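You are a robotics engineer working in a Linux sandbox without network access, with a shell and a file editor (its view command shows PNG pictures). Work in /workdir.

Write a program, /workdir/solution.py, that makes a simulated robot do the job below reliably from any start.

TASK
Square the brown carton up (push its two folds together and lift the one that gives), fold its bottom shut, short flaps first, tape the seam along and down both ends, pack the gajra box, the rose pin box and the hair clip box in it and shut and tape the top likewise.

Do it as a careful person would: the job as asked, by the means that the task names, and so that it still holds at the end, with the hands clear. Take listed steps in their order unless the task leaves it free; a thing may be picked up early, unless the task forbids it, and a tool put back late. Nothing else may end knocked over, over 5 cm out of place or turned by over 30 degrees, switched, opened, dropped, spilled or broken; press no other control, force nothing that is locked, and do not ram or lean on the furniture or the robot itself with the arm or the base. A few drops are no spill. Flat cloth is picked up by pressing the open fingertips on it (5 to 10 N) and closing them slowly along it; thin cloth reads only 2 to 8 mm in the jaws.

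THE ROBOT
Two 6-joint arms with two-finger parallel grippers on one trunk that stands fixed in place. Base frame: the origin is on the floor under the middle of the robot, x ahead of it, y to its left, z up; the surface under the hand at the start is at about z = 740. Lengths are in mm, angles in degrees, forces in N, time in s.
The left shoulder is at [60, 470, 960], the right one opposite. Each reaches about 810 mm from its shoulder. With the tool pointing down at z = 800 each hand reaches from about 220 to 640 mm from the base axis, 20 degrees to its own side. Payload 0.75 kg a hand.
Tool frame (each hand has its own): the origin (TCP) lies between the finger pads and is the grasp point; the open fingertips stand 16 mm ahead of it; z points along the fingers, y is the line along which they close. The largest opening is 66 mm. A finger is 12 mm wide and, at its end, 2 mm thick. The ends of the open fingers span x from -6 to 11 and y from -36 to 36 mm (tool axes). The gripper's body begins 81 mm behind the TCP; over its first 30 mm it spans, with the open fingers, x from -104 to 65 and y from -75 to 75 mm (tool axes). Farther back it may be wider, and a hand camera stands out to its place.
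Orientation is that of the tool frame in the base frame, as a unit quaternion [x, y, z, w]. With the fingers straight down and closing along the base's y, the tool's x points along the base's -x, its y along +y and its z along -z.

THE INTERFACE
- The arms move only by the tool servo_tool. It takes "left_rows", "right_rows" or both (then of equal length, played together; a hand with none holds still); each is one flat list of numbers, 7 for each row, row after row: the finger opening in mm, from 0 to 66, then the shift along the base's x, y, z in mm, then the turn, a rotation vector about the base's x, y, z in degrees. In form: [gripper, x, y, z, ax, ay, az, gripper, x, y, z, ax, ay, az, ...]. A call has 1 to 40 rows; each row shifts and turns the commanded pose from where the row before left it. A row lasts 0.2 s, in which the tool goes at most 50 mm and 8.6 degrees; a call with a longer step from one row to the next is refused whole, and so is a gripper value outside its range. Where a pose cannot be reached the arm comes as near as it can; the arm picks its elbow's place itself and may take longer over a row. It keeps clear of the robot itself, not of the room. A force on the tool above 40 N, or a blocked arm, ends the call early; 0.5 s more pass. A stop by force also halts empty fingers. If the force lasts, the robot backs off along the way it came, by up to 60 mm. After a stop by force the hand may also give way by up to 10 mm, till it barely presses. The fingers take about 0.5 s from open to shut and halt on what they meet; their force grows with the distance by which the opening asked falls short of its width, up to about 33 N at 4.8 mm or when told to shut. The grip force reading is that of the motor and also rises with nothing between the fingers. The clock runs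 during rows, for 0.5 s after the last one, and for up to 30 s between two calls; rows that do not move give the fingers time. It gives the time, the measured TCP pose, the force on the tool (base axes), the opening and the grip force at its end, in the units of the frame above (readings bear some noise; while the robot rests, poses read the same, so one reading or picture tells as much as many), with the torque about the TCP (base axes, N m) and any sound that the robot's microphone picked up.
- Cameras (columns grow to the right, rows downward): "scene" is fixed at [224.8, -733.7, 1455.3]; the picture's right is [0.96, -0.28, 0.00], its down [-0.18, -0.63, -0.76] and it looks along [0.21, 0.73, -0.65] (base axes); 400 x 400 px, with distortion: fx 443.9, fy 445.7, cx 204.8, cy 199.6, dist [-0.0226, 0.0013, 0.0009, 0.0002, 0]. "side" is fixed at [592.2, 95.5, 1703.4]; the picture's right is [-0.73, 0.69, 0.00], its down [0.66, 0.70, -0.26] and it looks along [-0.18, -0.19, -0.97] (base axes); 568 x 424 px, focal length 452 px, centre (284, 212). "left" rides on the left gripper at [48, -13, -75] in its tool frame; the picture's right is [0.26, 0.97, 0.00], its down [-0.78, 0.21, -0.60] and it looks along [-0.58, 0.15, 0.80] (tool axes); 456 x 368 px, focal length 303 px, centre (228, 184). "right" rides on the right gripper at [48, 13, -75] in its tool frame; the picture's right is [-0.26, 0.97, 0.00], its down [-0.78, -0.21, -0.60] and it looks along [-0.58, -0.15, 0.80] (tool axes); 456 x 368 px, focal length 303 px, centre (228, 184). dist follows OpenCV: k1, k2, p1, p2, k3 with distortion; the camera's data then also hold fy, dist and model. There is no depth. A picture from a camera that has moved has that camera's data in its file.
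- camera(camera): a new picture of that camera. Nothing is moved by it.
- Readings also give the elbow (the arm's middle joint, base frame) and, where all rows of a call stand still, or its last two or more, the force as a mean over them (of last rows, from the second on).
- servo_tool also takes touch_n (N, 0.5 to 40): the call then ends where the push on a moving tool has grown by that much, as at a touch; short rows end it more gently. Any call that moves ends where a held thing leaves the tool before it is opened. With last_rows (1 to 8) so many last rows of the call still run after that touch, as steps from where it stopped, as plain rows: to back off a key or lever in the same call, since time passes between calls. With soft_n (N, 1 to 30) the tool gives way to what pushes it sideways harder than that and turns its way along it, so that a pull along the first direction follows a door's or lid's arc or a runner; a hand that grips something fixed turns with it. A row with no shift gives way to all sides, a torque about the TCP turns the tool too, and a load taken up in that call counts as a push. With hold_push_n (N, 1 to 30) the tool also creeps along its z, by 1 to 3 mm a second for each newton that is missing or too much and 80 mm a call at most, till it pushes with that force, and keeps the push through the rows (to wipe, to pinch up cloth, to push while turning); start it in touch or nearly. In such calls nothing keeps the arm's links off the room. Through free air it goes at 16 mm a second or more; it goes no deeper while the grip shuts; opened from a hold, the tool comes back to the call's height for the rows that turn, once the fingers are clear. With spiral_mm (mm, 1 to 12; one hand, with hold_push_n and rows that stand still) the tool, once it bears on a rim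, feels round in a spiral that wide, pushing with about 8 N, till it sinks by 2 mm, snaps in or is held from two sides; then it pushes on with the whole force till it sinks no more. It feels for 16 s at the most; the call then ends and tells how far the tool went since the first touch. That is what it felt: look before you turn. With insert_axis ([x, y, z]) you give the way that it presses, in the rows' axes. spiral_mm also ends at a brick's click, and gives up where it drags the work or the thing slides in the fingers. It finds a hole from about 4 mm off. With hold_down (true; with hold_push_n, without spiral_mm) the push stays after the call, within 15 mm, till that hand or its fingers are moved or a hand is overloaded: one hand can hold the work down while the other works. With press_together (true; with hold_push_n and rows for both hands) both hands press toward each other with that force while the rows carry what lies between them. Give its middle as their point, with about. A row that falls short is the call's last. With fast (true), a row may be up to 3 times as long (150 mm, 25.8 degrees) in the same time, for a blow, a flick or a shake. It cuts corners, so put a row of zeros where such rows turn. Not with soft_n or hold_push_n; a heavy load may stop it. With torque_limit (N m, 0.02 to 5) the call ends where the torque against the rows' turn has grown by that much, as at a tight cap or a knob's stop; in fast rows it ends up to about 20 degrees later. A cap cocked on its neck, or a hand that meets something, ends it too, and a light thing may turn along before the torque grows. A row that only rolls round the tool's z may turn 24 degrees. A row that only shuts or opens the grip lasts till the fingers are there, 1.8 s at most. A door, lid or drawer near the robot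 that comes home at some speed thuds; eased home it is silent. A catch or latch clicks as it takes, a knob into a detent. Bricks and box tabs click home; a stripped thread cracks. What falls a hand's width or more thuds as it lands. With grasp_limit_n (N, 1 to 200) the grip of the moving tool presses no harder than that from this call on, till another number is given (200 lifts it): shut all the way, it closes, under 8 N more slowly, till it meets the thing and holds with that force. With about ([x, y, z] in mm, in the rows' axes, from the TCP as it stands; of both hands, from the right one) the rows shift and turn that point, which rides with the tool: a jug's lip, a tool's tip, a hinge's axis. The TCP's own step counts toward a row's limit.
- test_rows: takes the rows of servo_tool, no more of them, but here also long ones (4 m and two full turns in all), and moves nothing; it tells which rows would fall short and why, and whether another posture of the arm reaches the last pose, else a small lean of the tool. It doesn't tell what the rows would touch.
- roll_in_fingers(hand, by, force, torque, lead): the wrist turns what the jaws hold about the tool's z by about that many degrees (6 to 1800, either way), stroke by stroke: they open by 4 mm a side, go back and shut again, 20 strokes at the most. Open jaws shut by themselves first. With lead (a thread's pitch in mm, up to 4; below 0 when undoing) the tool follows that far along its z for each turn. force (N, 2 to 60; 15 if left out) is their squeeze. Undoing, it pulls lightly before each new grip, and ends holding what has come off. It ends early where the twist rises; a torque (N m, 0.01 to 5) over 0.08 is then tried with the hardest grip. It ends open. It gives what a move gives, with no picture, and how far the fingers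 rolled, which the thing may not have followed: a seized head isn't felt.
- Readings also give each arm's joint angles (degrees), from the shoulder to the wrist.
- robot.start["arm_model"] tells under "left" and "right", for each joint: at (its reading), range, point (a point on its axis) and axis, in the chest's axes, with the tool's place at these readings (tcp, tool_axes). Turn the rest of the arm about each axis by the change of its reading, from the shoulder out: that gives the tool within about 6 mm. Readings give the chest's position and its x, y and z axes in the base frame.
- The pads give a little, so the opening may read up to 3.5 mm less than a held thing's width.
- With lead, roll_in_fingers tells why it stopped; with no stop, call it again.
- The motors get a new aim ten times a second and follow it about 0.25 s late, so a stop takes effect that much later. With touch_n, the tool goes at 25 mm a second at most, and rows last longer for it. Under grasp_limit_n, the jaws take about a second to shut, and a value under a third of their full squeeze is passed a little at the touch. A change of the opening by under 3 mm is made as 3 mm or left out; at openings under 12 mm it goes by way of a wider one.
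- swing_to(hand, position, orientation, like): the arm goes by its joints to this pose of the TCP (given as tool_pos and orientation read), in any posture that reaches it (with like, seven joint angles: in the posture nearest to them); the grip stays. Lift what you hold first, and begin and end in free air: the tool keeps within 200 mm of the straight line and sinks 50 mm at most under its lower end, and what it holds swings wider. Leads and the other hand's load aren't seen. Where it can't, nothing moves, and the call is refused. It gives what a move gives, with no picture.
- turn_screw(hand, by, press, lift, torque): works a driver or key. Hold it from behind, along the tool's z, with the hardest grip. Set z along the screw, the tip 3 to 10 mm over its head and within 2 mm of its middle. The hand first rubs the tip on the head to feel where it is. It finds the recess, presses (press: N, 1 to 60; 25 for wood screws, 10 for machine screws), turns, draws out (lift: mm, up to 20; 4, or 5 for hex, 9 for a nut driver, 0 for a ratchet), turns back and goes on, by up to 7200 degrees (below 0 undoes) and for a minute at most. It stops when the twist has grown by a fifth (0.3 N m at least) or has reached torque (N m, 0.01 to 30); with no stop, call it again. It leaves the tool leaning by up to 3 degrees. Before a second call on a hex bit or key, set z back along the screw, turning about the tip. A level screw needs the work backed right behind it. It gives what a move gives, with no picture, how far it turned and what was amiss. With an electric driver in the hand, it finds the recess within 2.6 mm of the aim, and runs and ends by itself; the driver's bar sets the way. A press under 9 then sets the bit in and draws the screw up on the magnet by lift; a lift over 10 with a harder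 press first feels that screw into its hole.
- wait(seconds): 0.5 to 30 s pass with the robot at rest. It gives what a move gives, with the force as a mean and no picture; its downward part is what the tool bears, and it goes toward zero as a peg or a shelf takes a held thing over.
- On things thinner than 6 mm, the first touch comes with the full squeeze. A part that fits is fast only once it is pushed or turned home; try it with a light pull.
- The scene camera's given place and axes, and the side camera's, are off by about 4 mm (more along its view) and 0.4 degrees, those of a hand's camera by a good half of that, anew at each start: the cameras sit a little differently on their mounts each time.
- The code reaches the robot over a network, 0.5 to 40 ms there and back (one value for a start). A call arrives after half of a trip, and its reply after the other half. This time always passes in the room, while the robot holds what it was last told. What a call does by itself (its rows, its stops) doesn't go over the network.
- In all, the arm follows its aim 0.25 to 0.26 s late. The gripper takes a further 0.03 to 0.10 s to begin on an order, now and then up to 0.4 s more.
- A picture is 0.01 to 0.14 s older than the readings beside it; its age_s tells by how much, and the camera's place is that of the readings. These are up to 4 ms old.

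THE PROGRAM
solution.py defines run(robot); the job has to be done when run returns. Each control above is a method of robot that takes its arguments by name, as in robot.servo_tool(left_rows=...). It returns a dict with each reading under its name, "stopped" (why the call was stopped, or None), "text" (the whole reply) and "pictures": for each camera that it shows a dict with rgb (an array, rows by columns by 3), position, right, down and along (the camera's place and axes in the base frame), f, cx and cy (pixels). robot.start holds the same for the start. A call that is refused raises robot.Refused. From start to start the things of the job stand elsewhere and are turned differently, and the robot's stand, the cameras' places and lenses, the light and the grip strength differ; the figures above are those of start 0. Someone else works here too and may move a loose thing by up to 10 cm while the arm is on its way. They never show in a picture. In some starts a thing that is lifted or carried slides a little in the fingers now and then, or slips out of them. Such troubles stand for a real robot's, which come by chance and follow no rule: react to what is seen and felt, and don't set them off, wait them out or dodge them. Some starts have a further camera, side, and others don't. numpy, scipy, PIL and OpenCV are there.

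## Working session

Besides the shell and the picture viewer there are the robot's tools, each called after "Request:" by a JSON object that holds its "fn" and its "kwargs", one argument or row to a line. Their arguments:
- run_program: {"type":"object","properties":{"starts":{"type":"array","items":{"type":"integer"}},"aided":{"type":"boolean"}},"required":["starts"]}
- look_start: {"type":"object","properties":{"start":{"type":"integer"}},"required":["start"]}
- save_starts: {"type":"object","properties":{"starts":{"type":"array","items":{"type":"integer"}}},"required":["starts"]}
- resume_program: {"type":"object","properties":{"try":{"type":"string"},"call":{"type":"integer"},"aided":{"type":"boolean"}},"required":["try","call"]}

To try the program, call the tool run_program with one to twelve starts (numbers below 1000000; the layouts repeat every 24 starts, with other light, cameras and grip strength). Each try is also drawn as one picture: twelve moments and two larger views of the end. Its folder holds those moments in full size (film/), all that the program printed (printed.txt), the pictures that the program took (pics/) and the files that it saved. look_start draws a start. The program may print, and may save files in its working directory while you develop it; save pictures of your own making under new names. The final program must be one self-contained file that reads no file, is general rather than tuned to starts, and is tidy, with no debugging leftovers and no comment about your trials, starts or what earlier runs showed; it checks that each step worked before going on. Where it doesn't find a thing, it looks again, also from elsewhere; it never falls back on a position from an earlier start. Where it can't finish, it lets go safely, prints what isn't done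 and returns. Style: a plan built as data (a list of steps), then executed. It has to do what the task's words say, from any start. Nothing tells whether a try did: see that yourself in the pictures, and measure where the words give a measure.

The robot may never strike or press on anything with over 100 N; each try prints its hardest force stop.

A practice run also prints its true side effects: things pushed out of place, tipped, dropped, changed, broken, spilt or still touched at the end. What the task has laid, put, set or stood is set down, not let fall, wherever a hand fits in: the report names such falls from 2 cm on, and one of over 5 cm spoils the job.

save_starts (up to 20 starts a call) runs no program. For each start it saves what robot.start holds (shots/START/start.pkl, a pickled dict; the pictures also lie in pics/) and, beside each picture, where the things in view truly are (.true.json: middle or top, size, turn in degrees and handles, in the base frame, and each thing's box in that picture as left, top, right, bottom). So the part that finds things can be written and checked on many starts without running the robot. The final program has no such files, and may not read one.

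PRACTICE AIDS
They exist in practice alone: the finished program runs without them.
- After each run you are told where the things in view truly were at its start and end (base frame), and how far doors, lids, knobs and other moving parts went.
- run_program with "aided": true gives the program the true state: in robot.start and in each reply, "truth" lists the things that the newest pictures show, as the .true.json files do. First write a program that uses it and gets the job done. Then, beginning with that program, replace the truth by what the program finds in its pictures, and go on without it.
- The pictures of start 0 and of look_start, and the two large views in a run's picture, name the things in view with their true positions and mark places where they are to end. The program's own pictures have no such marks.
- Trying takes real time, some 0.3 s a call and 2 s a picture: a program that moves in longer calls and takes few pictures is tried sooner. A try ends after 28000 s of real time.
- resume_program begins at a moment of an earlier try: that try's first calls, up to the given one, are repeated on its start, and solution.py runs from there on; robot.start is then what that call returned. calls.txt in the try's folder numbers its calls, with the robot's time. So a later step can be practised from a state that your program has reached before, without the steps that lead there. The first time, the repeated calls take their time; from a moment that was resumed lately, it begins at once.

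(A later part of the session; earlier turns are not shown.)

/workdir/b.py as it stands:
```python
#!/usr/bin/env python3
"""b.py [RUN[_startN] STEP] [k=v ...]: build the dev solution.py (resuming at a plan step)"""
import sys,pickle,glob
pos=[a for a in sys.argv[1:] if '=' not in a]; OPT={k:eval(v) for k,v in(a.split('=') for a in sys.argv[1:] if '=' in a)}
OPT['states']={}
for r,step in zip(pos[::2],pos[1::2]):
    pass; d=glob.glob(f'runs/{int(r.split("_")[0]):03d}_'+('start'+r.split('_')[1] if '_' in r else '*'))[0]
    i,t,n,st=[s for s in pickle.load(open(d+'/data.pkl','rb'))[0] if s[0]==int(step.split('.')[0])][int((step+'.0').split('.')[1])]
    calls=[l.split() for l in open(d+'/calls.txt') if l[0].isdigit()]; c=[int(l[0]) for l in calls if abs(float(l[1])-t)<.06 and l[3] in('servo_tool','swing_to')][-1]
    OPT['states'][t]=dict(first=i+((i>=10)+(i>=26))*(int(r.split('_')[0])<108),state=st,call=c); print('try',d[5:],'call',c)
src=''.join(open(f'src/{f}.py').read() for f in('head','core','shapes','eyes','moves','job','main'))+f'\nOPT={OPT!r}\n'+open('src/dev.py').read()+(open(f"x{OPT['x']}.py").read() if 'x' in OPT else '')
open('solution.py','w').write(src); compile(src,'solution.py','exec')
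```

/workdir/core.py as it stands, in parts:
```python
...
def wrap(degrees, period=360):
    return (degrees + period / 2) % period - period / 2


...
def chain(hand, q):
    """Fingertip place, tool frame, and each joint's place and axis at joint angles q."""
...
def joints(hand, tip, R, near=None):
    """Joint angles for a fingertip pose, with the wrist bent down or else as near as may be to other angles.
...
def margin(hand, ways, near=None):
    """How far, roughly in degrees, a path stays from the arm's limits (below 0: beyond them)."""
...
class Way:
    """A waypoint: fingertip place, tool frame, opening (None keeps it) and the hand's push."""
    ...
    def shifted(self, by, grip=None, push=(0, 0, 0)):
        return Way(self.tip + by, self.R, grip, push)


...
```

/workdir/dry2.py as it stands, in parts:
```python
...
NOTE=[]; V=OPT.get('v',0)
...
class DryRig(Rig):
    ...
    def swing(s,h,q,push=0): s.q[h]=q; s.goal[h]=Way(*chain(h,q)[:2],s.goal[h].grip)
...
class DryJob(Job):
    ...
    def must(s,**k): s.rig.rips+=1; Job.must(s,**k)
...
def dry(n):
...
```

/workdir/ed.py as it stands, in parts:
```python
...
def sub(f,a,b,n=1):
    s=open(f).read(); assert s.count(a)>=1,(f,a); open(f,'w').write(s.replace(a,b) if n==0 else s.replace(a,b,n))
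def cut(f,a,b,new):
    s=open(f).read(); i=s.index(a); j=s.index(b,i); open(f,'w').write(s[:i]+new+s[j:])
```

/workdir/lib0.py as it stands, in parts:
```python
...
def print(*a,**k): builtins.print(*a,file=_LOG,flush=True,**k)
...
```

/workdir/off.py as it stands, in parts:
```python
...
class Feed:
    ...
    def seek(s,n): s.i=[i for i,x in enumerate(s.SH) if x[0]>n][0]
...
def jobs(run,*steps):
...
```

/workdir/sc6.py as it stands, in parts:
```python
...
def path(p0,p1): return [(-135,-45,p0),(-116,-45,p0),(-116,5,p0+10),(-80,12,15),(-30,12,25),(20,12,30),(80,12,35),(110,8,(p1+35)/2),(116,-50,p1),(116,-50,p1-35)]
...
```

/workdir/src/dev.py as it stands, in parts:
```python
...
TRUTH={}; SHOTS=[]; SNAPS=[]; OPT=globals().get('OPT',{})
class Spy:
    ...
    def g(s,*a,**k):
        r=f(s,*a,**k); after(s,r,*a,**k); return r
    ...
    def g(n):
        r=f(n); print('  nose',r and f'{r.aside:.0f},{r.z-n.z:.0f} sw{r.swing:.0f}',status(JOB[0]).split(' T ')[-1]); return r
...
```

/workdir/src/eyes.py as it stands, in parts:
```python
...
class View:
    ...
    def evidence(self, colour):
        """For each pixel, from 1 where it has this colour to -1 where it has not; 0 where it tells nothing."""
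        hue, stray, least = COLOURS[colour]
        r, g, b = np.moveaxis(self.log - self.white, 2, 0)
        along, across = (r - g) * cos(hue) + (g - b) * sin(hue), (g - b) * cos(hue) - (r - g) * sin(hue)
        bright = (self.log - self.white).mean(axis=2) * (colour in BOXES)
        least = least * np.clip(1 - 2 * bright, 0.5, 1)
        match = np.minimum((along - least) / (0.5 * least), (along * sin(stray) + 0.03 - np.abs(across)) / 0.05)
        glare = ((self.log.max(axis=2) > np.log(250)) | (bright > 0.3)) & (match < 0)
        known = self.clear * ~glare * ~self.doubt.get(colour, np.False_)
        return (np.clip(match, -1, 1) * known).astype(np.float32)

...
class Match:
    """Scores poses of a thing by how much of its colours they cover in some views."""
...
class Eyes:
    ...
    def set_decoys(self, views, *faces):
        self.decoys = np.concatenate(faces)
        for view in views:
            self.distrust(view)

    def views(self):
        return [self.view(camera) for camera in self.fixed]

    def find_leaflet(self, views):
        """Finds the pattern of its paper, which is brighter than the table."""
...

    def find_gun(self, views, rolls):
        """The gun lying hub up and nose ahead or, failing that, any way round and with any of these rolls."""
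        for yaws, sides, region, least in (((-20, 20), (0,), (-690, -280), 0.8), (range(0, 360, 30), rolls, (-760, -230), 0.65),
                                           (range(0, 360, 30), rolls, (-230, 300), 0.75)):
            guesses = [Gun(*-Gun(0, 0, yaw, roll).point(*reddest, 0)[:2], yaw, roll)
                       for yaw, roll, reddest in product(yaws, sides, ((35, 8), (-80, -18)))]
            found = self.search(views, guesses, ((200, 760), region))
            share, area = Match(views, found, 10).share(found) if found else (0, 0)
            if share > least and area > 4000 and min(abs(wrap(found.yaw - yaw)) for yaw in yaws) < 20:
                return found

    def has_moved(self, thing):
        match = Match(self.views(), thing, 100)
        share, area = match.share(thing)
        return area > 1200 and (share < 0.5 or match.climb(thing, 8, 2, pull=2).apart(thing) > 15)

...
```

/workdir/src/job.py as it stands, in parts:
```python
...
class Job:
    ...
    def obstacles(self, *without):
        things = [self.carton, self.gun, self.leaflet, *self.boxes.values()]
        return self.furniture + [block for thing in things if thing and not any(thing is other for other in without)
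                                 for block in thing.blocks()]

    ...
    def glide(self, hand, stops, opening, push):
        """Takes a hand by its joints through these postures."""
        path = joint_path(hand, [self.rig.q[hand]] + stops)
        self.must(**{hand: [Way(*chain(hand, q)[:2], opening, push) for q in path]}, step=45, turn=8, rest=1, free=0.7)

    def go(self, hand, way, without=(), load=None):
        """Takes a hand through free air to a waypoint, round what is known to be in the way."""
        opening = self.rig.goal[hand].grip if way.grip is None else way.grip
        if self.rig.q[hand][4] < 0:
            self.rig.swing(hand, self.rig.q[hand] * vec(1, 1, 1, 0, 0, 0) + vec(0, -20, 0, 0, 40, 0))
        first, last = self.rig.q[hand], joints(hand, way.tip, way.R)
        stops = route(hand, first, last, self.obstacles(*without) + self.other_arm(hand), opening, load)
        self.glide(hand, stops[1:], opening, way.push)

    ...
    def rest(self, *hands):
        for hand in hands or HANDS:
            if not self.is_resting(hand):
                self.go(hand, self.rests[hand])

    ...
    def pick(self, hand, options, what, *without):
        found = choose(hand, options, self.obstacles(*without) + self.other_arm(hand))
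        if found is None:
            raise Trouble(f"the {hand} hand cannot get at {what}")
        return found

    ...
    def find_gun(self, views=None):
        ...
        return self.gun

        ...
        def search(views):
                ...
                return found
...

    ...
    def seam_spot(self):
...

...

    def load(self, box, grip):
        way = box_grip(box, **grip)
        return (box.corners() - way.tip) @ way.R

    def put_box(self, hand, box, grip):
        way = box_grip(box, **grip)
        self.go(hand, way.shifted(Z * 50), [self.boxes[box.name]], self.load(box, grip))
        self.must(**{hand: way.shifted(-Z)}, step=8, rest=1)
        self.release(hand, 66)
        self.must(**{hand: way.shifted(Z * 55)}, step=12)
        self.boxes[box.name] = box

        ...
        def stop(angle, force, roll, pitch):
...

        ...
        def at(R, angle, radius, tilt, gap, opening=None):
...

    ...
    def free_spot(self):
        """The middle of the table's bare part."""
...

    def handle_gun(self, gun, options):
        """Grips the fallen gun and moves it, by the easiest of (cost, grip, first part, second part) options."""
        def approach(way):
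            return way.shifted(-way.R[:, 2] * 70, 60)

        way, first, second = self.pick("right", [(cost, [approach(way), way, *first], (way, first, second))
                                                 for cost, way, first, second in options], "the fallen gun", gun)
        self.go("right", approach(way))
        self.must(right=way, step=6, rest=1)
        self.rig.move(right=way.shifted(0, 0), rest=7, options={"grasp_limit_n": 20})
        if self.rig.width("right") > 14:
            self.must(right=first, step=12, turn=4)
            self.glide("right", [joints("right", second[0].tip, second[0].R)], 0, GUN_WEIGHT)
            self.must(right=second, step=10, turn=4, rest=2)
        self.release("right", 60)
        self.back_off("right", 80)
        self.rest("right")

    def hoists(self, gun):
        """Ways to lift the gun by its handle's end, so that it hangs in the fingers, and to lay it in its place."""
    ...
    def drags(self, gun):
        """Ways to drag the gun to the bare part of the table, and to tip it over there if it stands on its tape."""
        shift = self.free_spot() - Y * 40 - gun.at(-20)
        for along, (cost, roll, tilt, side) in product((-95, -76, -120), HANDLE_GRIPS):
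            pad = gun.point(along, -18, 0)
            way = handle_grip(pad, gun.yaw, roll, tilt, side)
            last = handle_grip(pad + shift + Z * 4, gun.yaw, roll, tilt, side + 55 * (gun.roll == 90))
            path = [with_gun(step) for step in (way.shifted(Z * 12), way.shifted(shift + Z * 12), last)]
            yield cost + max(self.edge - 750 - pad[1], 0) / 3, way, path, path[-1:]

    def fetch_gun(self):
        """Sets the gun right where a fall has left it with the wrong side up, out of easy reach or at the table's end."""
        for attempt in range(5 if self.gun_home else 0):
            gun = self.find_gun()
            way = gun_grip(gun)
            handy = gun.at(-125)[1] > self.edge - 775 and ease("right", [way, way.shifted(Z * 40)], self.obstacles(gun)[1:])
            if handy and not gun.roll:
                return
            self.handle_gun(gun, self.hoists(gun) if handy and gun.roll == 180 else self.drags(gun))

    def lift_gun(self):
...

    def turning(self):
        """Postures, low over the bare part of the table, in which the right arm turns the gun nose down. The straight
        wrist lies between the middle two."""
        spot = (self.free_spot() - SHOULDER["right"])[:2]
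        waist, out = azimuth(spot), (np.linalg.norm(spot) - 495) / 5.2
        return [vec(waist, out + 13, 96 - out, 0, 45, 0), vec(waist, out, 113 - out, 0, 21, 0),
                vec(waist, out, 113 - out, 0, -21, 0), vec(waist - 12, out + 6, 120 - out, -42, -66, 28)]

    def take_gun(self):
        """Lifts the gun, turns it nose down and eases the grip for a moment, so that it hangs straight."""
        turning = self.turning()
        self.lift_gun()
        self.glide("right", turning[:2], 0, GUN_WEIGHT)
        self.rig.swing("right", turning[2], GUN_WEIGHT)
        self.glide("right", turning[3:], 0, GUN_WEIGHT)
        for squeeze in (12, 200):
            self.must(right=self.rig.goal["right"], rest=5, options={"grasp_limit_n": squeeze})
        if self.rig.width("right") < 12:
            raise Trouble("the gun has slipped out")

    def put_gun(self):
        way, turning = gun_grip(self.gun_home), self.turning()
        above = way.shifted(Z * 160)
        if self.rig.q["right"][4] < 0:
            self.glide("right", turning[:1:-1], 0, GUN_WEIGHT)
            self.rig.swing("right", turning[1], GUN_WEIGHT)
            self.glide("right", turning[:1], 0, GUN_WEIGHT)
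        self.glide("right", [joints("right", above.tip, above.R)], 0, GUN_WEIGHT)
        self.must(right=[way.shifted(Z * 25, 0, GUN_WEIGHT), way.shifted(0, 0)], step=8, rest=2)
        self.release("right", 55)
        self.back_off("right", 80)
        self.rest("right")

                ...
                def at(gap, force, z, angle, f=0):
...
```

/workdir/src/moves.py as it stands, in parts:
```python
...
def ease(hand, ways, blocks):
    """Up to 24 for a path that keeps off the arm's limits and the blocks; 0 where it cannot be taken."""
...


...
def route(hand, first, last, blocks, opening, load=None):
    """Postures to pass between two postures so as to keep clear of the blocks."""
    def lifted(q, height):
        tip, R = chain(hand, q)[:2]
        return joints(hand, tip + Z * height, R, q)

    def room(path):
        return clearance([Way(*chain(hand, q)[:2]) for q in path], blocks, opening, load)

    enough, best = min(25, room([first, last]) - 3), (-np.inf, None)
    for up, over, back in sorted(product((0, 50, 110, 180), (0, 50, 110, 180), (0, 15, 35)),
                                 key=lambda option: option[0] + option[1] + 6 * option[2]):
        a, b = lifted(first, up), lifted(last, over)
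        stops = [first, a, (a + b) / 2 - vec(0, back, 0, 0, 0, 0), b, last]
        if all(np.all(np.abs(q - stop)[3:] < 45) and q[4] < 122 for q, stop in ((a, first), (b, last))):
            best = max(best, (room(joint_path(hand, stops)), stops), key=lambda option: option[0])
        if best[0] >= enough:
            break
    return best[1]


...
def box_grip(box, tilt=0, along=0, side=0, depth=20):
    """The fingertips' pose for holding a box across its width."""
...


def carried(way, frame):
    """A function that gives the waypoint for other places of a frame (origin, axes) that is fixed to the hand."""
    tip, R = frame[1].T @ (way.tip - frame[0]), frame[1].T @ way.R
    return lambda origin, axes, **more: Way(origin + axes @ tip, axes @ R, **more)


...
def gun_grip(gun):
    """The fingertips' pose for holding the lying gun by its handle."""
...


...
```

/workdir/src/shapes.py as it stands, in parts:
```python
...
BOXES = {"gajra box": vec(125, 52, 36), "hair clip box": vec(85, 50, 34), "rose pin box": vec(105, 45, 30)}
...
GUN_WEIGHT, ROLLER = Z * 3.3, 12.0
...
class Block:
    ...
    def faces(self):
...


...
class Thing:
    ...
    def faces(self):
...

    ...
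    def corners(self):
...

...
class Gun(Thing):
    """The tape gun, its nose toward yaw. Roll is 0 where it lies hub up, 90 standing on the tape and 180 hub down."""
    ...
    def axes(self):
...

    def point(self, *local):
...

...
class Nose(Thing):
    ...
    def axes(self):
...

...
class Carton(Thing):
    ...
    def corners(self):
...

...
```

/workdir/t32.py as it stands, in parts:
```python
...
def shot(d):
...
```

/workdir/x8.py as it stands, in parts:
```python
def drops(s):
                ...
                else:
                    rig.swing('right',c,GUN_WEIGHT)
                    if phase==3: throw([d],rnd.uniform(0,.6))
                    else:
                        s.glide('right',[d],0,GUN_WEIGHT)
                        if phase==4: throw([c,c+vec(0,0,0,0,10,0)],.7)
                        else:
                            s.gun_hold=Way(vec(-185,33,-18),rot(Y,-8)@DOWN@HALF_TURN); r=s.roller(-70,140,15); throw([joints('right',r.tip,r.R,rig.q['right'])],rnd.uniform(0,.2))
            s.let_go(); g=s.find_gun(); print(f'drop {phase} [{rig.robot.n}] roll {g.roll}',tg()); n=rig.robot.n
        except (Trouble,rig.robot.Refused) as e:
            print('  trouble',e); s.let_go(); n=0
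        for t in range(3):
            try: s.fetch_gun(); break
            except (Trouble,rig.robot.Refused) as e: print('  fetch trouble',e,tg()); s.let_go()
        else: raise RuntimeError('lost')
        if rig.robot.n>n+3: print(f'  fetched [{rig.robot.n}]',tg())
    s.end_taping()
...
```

```bash
cd /workdir && cat ed.py; cat t32.py | head -20; cat > e58.py <<'E'
from ed import *
sub(E,'''        bright = (self.log - self.white).mean(axis=2) * (colour in BOXES)
''','''        bright = r if colour == "red" else (r + g + b) / 3 * (colour in BOXES)
''')
sub(E,'''            share, area = Match(views, found, 10).share(found) if found else (0, 0)
            if share > least and area > 4000 and min(abs(wrap(found.yaw - yaw)) for yaw in yaws) < 20:
                return found
''','''            if found and min(abs(wrap(found.yaw - yaw)) for yaw in yaws) < 20:
                share, area = Match(views, found, 10).share(found)
                alone = [Match([view], found, 10).share(found) for view in views]
                if share > least and area > 4000 or any(share > least + 0.1 and area > 9000 for share, area in alone):
                    return found
''')
sub(M,'''    enough, best = min(25, room([first, last]) - 3), (-np.inf, None)''','''    enough, best = min(25, room([first, last]) - 3), (-np.inf, [first, last])''')
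sub(M,'''and q[4] < 122 for q, stop''','''and q[4] < max(122, stop[4] + 1) for q, stop''')
E
python3 e58.py; cat > t36.py <<'E'
exec(open('off.py').read())
import time
for tag,job,feed in jobs(sys.argv[1],8):
    e=job.eyes; last=None; out=[]
    for i,(n,cam,r,T) in enumerate(feed.SH[:-1]):
        t=T.get('red tape gun')
        if n<feed.SN[-2 if len(feed.SN)>9 else -1][2] or cam!='side' or feed.SH[i+1][1]!='scene' or not t or t['centre'][2]>800 or t['centre']==last: continue
        last=t['centre']; feed.i=i; v=e.views(); t=TRUTH['red tape gun']; g=e.find_gun(v,(0,90,180))
        if g: out.append(f"{np.hypot(g.x-t['centre'][0],g.y-t['centre'][1]):.0f}/{wrap(g.yaw-t['yaw']):.0f}/{g.roll-t['tilt']:.0f}:{Match(v,g,10).share(g)[0]:.2f}")
        else: out.append(f'NONE[{n}]')
    print(tag,*out)
E
(OMP_NUM_THREADS=1 python3 t36.py 115_start3[456] & OMP_NUM_THREADS=1 python3 t36.py 115_start3[789]; wait)
```

```text
H,C,S,E,M,J,D=['src/%s.py'%n for n in('head','core','shapes','eyes','moves','job','dev')]
def sub(f,a,b,n=1):
    s=open(f).read(); assert s.count(a)>=1,(f,a); open(f,'w').write(s.replace(a,b) if n==0 else s.replace(a,b,n))
def cut(f,a,b,new):
    s=open(f).read(); i=s.index(a); j=s.index(b,i); open(f,'w').write(s[:i]+new+s[j:])
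exec(open('off.py').read())
def shot(d):
    st=pickle.load(open(d+'/start.pkl','rb'))
    class R:
        start=st
        def camera(s,camera): return st
    job=Job(R()); views=job.eyes.views(); T={t['name']:t for f in glob.glob(d+'/pics/*.true.json') for t in (lambda j:j if isinstance(j,list) else j['things'])(json.load(open(f)))}
    return job,views,T
if __name__=='__main__' and 't32' in sys.argv[0]:
  S=N=B=0; br=[]
  for d in sorted(glob.glob('shots/*')):
    job,views,T=shot(d); t=T.get('carton leaflet')
    if not t: continue
    yaw=t['yaw']+90; foot=vec(*t['centre'][:2],TABLE)-az(yaw)*95; R=rot(Z,yaw)@rot(Y,36)
    grid=foot+np.arange(360,-30,-1.)[:,None,None]*R[:,2]+np.arange(240,-240,-1.)[None,:,None]*R[:,1]
    for v in views:
        c=v.sample(v.clear,grid); L=v.sample(v.log-v.white,grid); S=S+L*c[...,None]; N=N+c; B=B+v.sample(v.evidence('carton'),grid)
        m=(c>.9)[60:350,50:430]
        if m.sum()>20000: br.append((d[6:],v.camera,np.percentile(L[60:350,50:430][m].min(axis=1),70).round(2),np.median(np.ptp(L[60:350,50:430][m],axis=1)).round(2)))
  print(sorted(b[2] for b in br)[::6],sorted(b[3] for b in br)[::12])
115_34/8 2/1/0:0.88 3/2/4:0.83 4/0/0:0.90 2/0/0:0.87 2/-2/0:0.73 3/0/0:0.82 3/1/0:0.79 2/1/0:0.88 2/1/0:0.88 1/0/0:0.88 1/1/0:0.86 5/0/4:0.83 3/2/0:0.89 1/0/0:0.87 2/0/0:0.88
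115_35/8 5/0/0:0.91 7/1/4:0.80 4/0/0:0.91 7/0/0:0.89 6/-0/0:0.75 6/0/0:0.75 5/0/6:0.80 5/-0/0:0.91 7/0/0:0.88 3/1/4:0.85 4/-1/0:0.90 6/-1/0:0.84 6/0/0:0.83 7/0/0:0.89 5/1/0:0.91
115_36/8 1/2/0:0.78 2/-1/0:0.77 2/-0/0:0.81 2/-1/0:0.84 2/-1/0:0.76
115_37/8 2/0/0:0.89 2/0/0:0.88 2/2/0:0.87 1/0/0:0.80 75/175/0:0.70 4/0/0:0.86 2/0/0:0.88 2/1/0:0.87 4/0/4:0.85 6/-2/0:0.93 3/0/0:0.88 2/0/0:0.87 2/0/0:0.90
115_38/8 3/1/0:0.92 5/0/5:0.89 7/0/4:0.89 2/1/0:0.92 6/-0/0:0.92 6/0/0:0.94 4/-0/0:0.92 4/1/0:0.93
115_39/8 1/1/0:0.88 4/-0/4:0.84 3/0/4:0.84 2/0/0:0.89 3/0/0:0.88 4/1/5:0.87 4/1/6:0.86 4/0/4:0.86 5/2/5:0.88 4/1/4:0.86
```

```bash
cd /workdir && cat > t35.py <<'E'
exec(open('off.py').read())
tag,job,feed=next(jobs('115_start37',8))
feed.seek(209); v=job.eyes.views(); e=job.eyes; T=TRUTH['red tape gun']; g=Gun(*T['centre'][:2],T['yaw']); print(g)
print([Match([w],g,10).share(g) for w in v], Match(v,g,10).share(g))
for yaws, sides, region, least in (((-20, 20), (0,), (-690, -280), 0.8), (range(0, 360, 30), (0,90,180), (-760, -230), 0.65)):
    guesses = [Gun(*-Gun(0, 0, yaw, roll).point(*reddest, 0)[:2], yaw, roll) for yaw, roll, reddest in product(yaws, sides, ((35, 8), (-80, -18)))]
    found = e.search(v, guesses, ((200, 760), region)); print(found, found and [Match(vs, found, 10).share(found) for vs in (v,v[:1],v[1:])])
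ims=[np.hstack([cv2.resize(np.uint8(127+127*w.evidence(c)),(500,400)) for w in v]) for c in('red',)]
cv2.imwrite('m.png',np.vstack(ims))
E
python3 t35.py
```

```text
Gun(x=404.0, y=-328.0, yaw=-174.0, roll=0)
[(0.8510474573970779, 14688.200402246472), (0.7967702293238428, 15455.453168666554)] (0.8232288465641853, 30143.653570913026)
Gun(x=np.float64(332.8745971258879), y=np.float64(-353.0468359498889), yaw=np.float64(1.0), roll=0) [(0.7030256049435117, 26178.94184292016), (0.568083763773305, 15867.72582059262), (0.9106581883780613, 10311.216022327542)]
Gun(x=np.float64(402.0), y=np.float64(-331.0), yaw=np.float64(187.0), roll=0) [(0.8682833288554302, 29192.66433988212), (0.871938582763276, 14506.334827608145), (0.8646477955472632, 14686.329512273976)]
```

```bash
cd /workdir && cat > e59.py <<'E'
from ed import *
cut(E,'''    def find_gun(self, views, rolls):''','''    def has_moved(''','''    def find_gun(self, views, rolls):
        """The gun with any of these rolls, on the right half of the table or else on the left."""
        guesses = [Gun(*-Gun(0, 0, yaw, roll).point(*reddest, 0)[:2], yaw, roll)
                   for yaw, roll, reddest in product(range(-150, 181, 30), rolls, ((35, 8), (-80, -18)))]
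        for region, least in (((-690, -280), 0.75), ((-760, -230), 0.65), ((-230, 300), 0.75)):
            found = self.search(views, guesses, ((200, 760), region))
            share, area = Match(views, found, 10).share(found) if found else (0, 0)
            if share > least and area > 4000:
                return found

''')
E
python3 e59.py; cat > t37.py <<'E'
exec(open('t32.py').read())
import time
k=int(sys.argv[1]); out=[]
for d in sorted(glob.glob('shots/*'))[k::2]:
    job,v,T=shot(d); e=job.eyes; t=T.get('red tape gun')
    if not t: continue
    e.set_decoys(v,e.find_leaflet(v).faces())
    for vs in (v,v[1:]):
        t0=time.time(); g=e.find_gun(vs,(0,)); dt=time.time()-t0
        err=g and np.hypot(g.x-t['centre'][0],g.y-t['centre'][1])+abs(wrap(g.yaw-t['yaw']))
        if not g or err>16: print(d,len(vs),g and round(err),Match(vs,Gun(*t['centre'][:2],t['yaw']),10).share(Gun(*t['centre'][:2],t['yaw'])),g and Match(vs,g,10).share(g))
print(dt)
E
(OMP_NUM_THREADS=1 python3 t37.py 0 & OMP_NUM_THREADS=1 python3 t37.py 1; wait); time (OMP_NUM_THREADS=1 python3 t36.py 115_start3[456] & OMP_NUM_THREADS=1 python3 t36.py 115_start3[789]; wait) | tr ' ' '\n' | grep -E 'NONE|^[0-9]{2,}/|:0.[4-6]'
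```

```text
shots/12 2 None (0.6670962746450502, 2934.9807484766357) None
shots/12 1 None (0.9988922536529793, 775.5844018544136) None
shots/2 1 None (0.5, 0.0) None
shots/26 2 None (0.6382375476315449, 2657.952090609433) None
shots/26 1 None (0.7788983233832281, 2177.7735454469153) None
shots/3046 2 None (0.438345892221347, 1056.3509879964404) None
shots/3046 1 None (0.5, 0.0) None
shots/5 1 None (0.43579637687328165, 140.18664940925393) None
1.162130355834961
shots/130055 2 None (0.5807831322902073, 3342.6919789913154) None
shots/130055 1 None (0.5, 0.0) None
shots/140056 1 22 (0.7241527569975115, 5765.433840422098) (0.8692250925906899, 5091.922402129787)
shots/30 1 None (0.8094152566853771, 1593.2485640642344) None
shots/31 1 19 (0.7900247186571315, 4818.659192917912) (0.864059933802839, 4410.565694222706)
shots/33 1 17 (0.6900907583197441, 10873.05584751281) (0.893813256348858, 10298.064149022519)
shots/41 1 None (0.8497109862395846, 2621.6636856951836) None
shots/51048 1 33 (0.8632148118434181, 10928.903910079374) (0.9508701491022199, 10871.24341036937)
shots/910052 2 30 (0.8578549325932187, 17749.305909125498) (0.8997272916858736, 17695.33197677984)
0.9056892395019531
real	4m0.596s
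user	7m34.227s
sys	0m1.206s
```

```bash
cd /workdir && cat > e60.py <<'E'
from ed import *
sub(J,'''        way, first, second = self.pick("right", [(cost, [approach(way), way, *first], (way, first, second))
                                                 for cost, way, first, second in options], "the fallen gun", gun)
''','''        options = [(cost - min(margin("right", [approach(second[-1])]), 0) / 2, [approach(way), way, *first],
                    (way, first, second)) for cost, way, first, second in options]
        way, first, second = self.pick("right", options, "the fallen gun", gun)
''')
sub(J,'''            yield cost + max(self.edge - 750 - pad[1], 0) / 3, way, path, path[-1:]''','''            yield 40 + cost + max(self.edge - 750 - pad[1], 0) / 3, way, path, path[-1:]''')
sub(J,'''            self.handle_gun(gun, self.hoists(gun) if handy and gun.roll == 180 else self.drags(gun))
''','''            self.handle_gun(gun, [*self.drags(gun), *(self.hoists(gun) if handy and gun.roll == 180 else ())])
''')
sub(J,'''    def turning(self):''','''    def carry_gun(self, tip, R):
        gun = self.held["right"][0]
        self.go("right", Way(tip, R, 0, GUN_WEIGHT), [self.gun], in_hand(gun, gun_grip(gun)))

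    def turning(self):''')
sub(J,'''        self.glide("right", turning[:2], 0, GUN_WEIGHT)
        self.rig.swing("right", turning[2]''','''        self.carry_gun(*chain("right", turning[0])[:2])
        self.glide("right", turning[1:2], 0, GUN_WEIGHT)
        self.rig.swing("right", turning[2]''')
sub(J,'''        above = way.shifted(Z * 160)
        if self.rig.q''','''        if self.rig.q''')
sub(J,'''        self.glide("right", [joints("right", above.tip, above.R)], 0, GUN_WEIGHT)
''','''        self.carry_gun(way.tip + Z * 160, way.R)
''')
cut(J,'''    def load(self, box, grip):''','''    def put_box(''','')
sub(J,'''self.load(box, grip))
        self.must(**{hand: way.shifted(-Z)}''','''in_hand(box, way))
        self.must(**{hand: way.shifted(-Z)}''')
sub(J,'''self.load(box, grip))''','''in_hand(box, box_grip(box, **grip)))''')
sub(M,'''def carried(way, frame):''','''def in_hand(thing, way):
    """The corners of a thing that is gripped at a waypoint, in the tool's axes."""
    return (thing.corners() - way.tip) @ way.R


def carried(way, frame):''')
E
python3 e60.py; cat dry2.py | head -70
```

```text
#!/usr/bin/env python3
"""dry2.py [layouts...] [last=N]: kinematic dry run of the plan with perfect vision"""
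import sys,pickle,glob,time,traceback,lay
exec(''.join(open(f'src/{f}.py').read() for f in('head','core','shapes','eyes','moves','job','main')).replace('rest=3) > 4:','rest=3) > -99:'))
np.set_printoptions(precision=0,suppress=True,linewidth=200)
TAB={0:(208,224,602,-186),1:(250,175,652,-228),2:(255,270,637,-227),3:(208,224,602,-180),4:(208,220,566,-183),5:(255,118,651,-280),6:(252,271,642,-135),7:(255,272,619,-130),8:(208,224,596,-180),9:(250,224,622,-145),10:(254,273,650,-125),11:(255,221,638,-153),12:(255,272,649,-130),13:(250,266,650,-120),14:(206,224,538,-96),15:(254,271,635,-196),16:(208,273,598,-135),17:(303,219,678,-230),18:(250,220,616,-110),19:(253,270,597,-108),20:(255,268,637,-135),21:(250,267,622,-60),22:(206,222,606,-183),23:(255,272,656,-155)}
OPT={k:eval(v) for k,v in(a.split('=') for a in sys.argv[1:] if '=' in a)}
NOTE=[]; V=OPT.get('v',0)
class Bot:
    def __init__(s,d): s.start=pickle.load(open(f'shots/{d}/start.pkl','rb'))
class DryRig(Rig):
    held=3.5
    def pose(s,h): return (s.goal[h].tip,s.goal[h].R) if h in s.goal else Rig.pose(s,h)
    def angles(s,h): return s.q[h] if h in s.q else Rig.angles(s,h)
    def width(s,h): return max(s.goal[h].grip,s.held)
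    def force(s,h): return -s.goal[h].push
    def move(s,step=30,turn=6,rest=0,free=False,options=None,**paths):
        for h,ws in paths.items():
            ws=ws if isinstance(ws,list) else [ws]; m=margin(h,[s.goal[h]]+ws,s.q[h]); q0=s.q[h]
            for w in s.subdivide({h:ws},step,turn): s.command(h,w[h]); last=w[h]
            s.goal[h]=last
            if not free: s.lastmove=last.tip
            fr=[f for f in traceback.extract_stack() if f.name not in('must','move','go','glide','rest','shift','grip','pinch','release','back_off','roll')][-1]
            if m<OPT.get('m',0): NOTE.append(f'{fr.name}:{h[0]}{"~" if free else ""}{m:.0f}'+(f' {q0}->{s.q[h]}' if V else ''))
            c=clearance(ws,JOB.obstacles(JOB.carton,*JOB.boxes.values(),JOB.gun)[1:],66)
            if c<0: NOTE.append(f'{fr.name}:{h[0]} hits {c:.0f}')
        return True
    def swing(s,h,q,push=0): s.q[h]=q; s.goal[h]=Way(*chain(h,q)[:2],s.goal[h].grip)
_route=route
def route(hand,first,last,blocks,opening,load=None):
    st=_route(hand,first,last,blocks,opening,load); c=clearance([Way(*chain(hand,q)[:2]) for q in joint_path(hand,st)],blocks,opening,load)
    if c<0: NOTE.append(f'{[f for f in traceback.extract_stack() if f.name not in("route","go","rest")][-1].name}:{hand[0]} route {c:.0f}')
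    return st
class DryJob(Job):
    def find_box(s,n,*a): s.rig.held=BOXES[n][1]; return s.boxes[n]
    def find_gun(s,*a): s.rig.held=21; return s.gun
    def pinch(s,h,surely=1): s.rig.held=3.5; Job.pinch(s,h)
    def confirm(s,t): pass
    def find_flaps(s): return s.carton
    def take_box(s,h,n,c): s.rig.held=BOXES[n][1]; return Job.take_box(s,h,n,c)
    def find_carton(s,*k,**ch):
        if s.carton.stance=='lying' and s.carton.shear==55: s.carton.shear=OPT.get('sh',48)
        return s.carton
    def roll_top(s,*a): t=s.gun_hold.tip.copy(); lag=s.rig.lag; s.rig.lag=lambda h:Z*20; Job.roll_top(s,*a); s.rig.lag=lag; s.gun_hold.tip=t; return 9
    def roll_wall(s,end,aside): Job.roll_wall(s,end,aside); return 9
    def must(s,**k): s.rig.rips+=1; Job.must(s,**k)
    def calibrate(s):
        near = sorted(s.boxes.values(), key=lambda box: box.x)[:2]
        targets = {"left": (near[0].at() + near[1].at() + s.carton.at(-120)) / 3, "right": s.carton.at(-30)}
        for h in HANDS: s.look_round(h,targets[h])
    def pull_closer(s,b):
        Job.pull_closer(s,b); NOTE.append('pull'); b.x,b.y,_=s.rig.lastmove
def dry(n):
    global JOB
    T=lay.layout(n); job=JOB=DryJob(Bot(n)); job.rig=job.eyes.rig=DryRig(job.rig.robot); job.rig.reading=dict(job.rig.reading,heard='rip '*12)
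    job.eyes.close_look=lambda h,t:t; job.eyes.views=lambda:[]; job.eyes.view=lambda c:None; job.eyes.sight_along=lambda c:(lambda n:replace(n,swing=OPT.get('sw',0)*(n.z>c.hinge('left')[0][2]+44),aside=3.3*OPT.get('sw',0)*(n.z>c.hinge('left')[0][2]+44)))
    job.front,job.edge,lx,ly=TAB[n]; job.leaflet=Leaflet(lx,ly,0)
    for b in BOXES: job.boxes[b]=Box(*T[b]['centre'][:2],T[b]['yaw'],b,BOXES[b])
    g=T.get('red tape gun'); job.gun=Gun(*g['centre'][:2],g['yaw']) if g else Gun(job.front+200,job.edge-690,2)
    t=T['brown carton left wall']; u=np.cross(Z,-vec(*t['axis'])); c=vec(*t['pivot'])-u*30; job.carton=Carton(c[0],c[1],wrap(azimuth(u)+90,180)-90)
    job.furniture=[Block((job.front+400,job.edge-600,TABLE-50),np.eye(3),(800,1200,100)),Block((20,0,780),np.eye(3),(320,1200,120))]
    job.rest()
    t0=time.time(); out=[]
    for i,(step,*args) in list(enumerate(s for _,st in PLAN for s in st))[1:OPT.get('last',99)+1]:
        NOTE.clear(); t1=time.time()
        try: getattr(job,step.__name__)(*args)
        except Exception as e:
            out.append(f'{i} FAIL {e!r}'); 
            if not isinstance(e,Trouble): traceback.print_exc()
            break
```

```bash
cd /workdir && cat > t38.py <<'E'
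import sys; sys.argv=sys.argv[:1]
src=open('dry2.py').read(); exec(src[:src.index('    job.rest()')]+'    return job\n')
_r=route
def route(h,a,b,*k):
    st=_r(h,a,b,*k); 
    if k[-1] is not None: UP.append(round(max(chain(h,q)[0][2] for q in st)))
    return st
for n in(0,2,5,14,17,19):
    job=dry(n); job.rest(); job.gun_home=job.gun; job.carton=replace(job.seam_spot(),left=90,right=90,near=90,far=90); o=[]; UP=[]
    job.take_gun(); job.put_gun(); print(n,'home',UP,NOTE); NOTE.clear()
    for roll in(0,90,180):
        for yaw in range(0,360,15):
            g=Gun(0,0,yaw,roll); g.x,g.y,_=job.free_spot()-Y*40-g.at(-20); job.gun=g; way=gun_grip(g)
            handy=g.at(-125)[1]>job.edge-775 and ease("right",[way,way.shifted(Z*40)],job.obstacles(g)[1:])
            if not handy and roll!=90: o.append(f'unhandy{yaw}/{roll}')
            try:
                if roll: job.handle_gun(g,job.hoists(g) if roll==180 else job.drags(g))
                else: job.take_gun(); job.put_gun()
            except Trouble as e: o.append(f'no{yaw}/{roll}')
            if NOTE: o.append(f'{yaw}/{roll}:{NOTE}'); NOTE.clear()
    print('  ',*o,max(UP))
E
OMP_NUM_THREADS=1 python3 t38.py
```

```text
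0 home [974, 974] []
   90/90:['handle_gun:r-4', 'handle_gun:r~-4'] 105/90:['handle_gun:r-10', 'handle_gun:r~-10'] 120/90:['handle_gun:r route -6'] 135/90:['handle_gun:r-9', 'handle_gun:r~-9'] 150/90:['handle_gun:r-2', 'handle_gun:r~-2'] 225/90:['handle_gun:r route -14'] 285/90:['handle_gun:r route -6', 'handle_gun:r route -22'] 300/90:['handle_gun:r route -6', 'handle_gun:r route -9'] 315/90:['handle_gun:r route -6'] 330/90:['handle_gun:r route -3'] 974
2 home [971, 971] []
   75/90:['handle_gun:r-8', 'handle_gun:r~-8'] 90/90:['handle_gun:r route -18', 'handle_gun:r-2', 'handle_gun:r route -3', 'handle_gun:r~-2'] 105/90:['handle_gun:r route -18', 'handle_gun:r route -2'] 120/90:['handle_gun:r-1', 'handle_gun:r~-1'] 225/90:['handle_gun:r route -18'] 285/90:['handle_gun:r route -6'] 300/90:['handle_gun:r route -6'] 315/90:['handle_gun:r route -6'] 971
5 home [974, 974] []
   60/90:['handle_gun:r-2', 'handle_gun:r~-2'] 75/90:['handle_gun:r-4', 'handle_gun:r~-4'] 90/90:['handle_gun:r route -18', 'handle_gun:r route -1'] 270/90:['handle_gun:r route -6', 'handle_gun:r route -1'] 285/90:['handle_gun:r route -6'] 300/90:['handle_gun:r route -6'] 974
14 home [974, 974] []
   90/90:['handle_gun:r-3', 'handle_gun:r~-3'] 105/90:['handle_gun:r-9', 'handle_gun:r~-9'] 120/90:['handle_gun:r route -6'] 135/90:['handle_gun:r-8', 'handle_gun:r~-8'] 150/90:['handle_gun:r-2', 'handle_gun:r~-2'] 225/90:['handle_gun:r route -13'] 285/90:['handle_gun:r route -6', 'handle_gun:r route -24'] 300/90:['handle_gun:r route -6', 'handle_gun:r route -10'] 315/90:['handle_gun:r route -6'] 330/90:['handle_gun:r route -5'] 974
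17 home [961, 961] []
   75/90:['handle_gun:r-0', 'handle_gun:r~-0'] 105/90:['handle_gun:r route -18', 'handle_gun:r-0', 'handle_gun:r route -1', 'handle_gun:r~-0'] 120/90:['handle_gun:r route -18', 'handle_gun:r route -5'] 135/90:['handle_gun:r route -18', 'handle_gun:r route -8'] 150/90:['handle_gun:r route -18', 'handle_gun:r route -10'] 165/90:['handle_gun:r route -6', 'handle_gun:r route -7'] 225/90:['handle_gun:r route -17'] 285/90:['handle_gun:r route -6'] 300/90:['handle_gun:r route -6'] 315/90:['handle_gun:r route -6'] 1011
19 home [971, 971] []
   75/90:['handle_gun:r-7', 'handle_gun:r~-7'] 90/90:['handle_gun:r route -18', 'handle_gun:r-1', 'handle_gun:r~-1'] 105/90:['handle_gun:r route -18', 'handle_gun:r route -1'] 120/90:['handle_gun:r-1', 'handle_gun:r~-1'] 165/90:['handle_gun:r-1', 'handle_gun:r~-1'] 225/90:['handle_gun:r route -18'] 285/90:['handle_gun:r route -6'] 300/90:['handle_gun:r route -6'] 315/90:['handle_gun:r route -6'] 971
```

```bash
cd /workdir && sed -i "s/            s.let_go(); g=s.find_gun()/            rig.grip('right',0); s.let_go(); g=s.find_gun()/" x8.py && ./b.py x=8 cap=3 && cp -r src bak/s116
```

```text
(no output)
```

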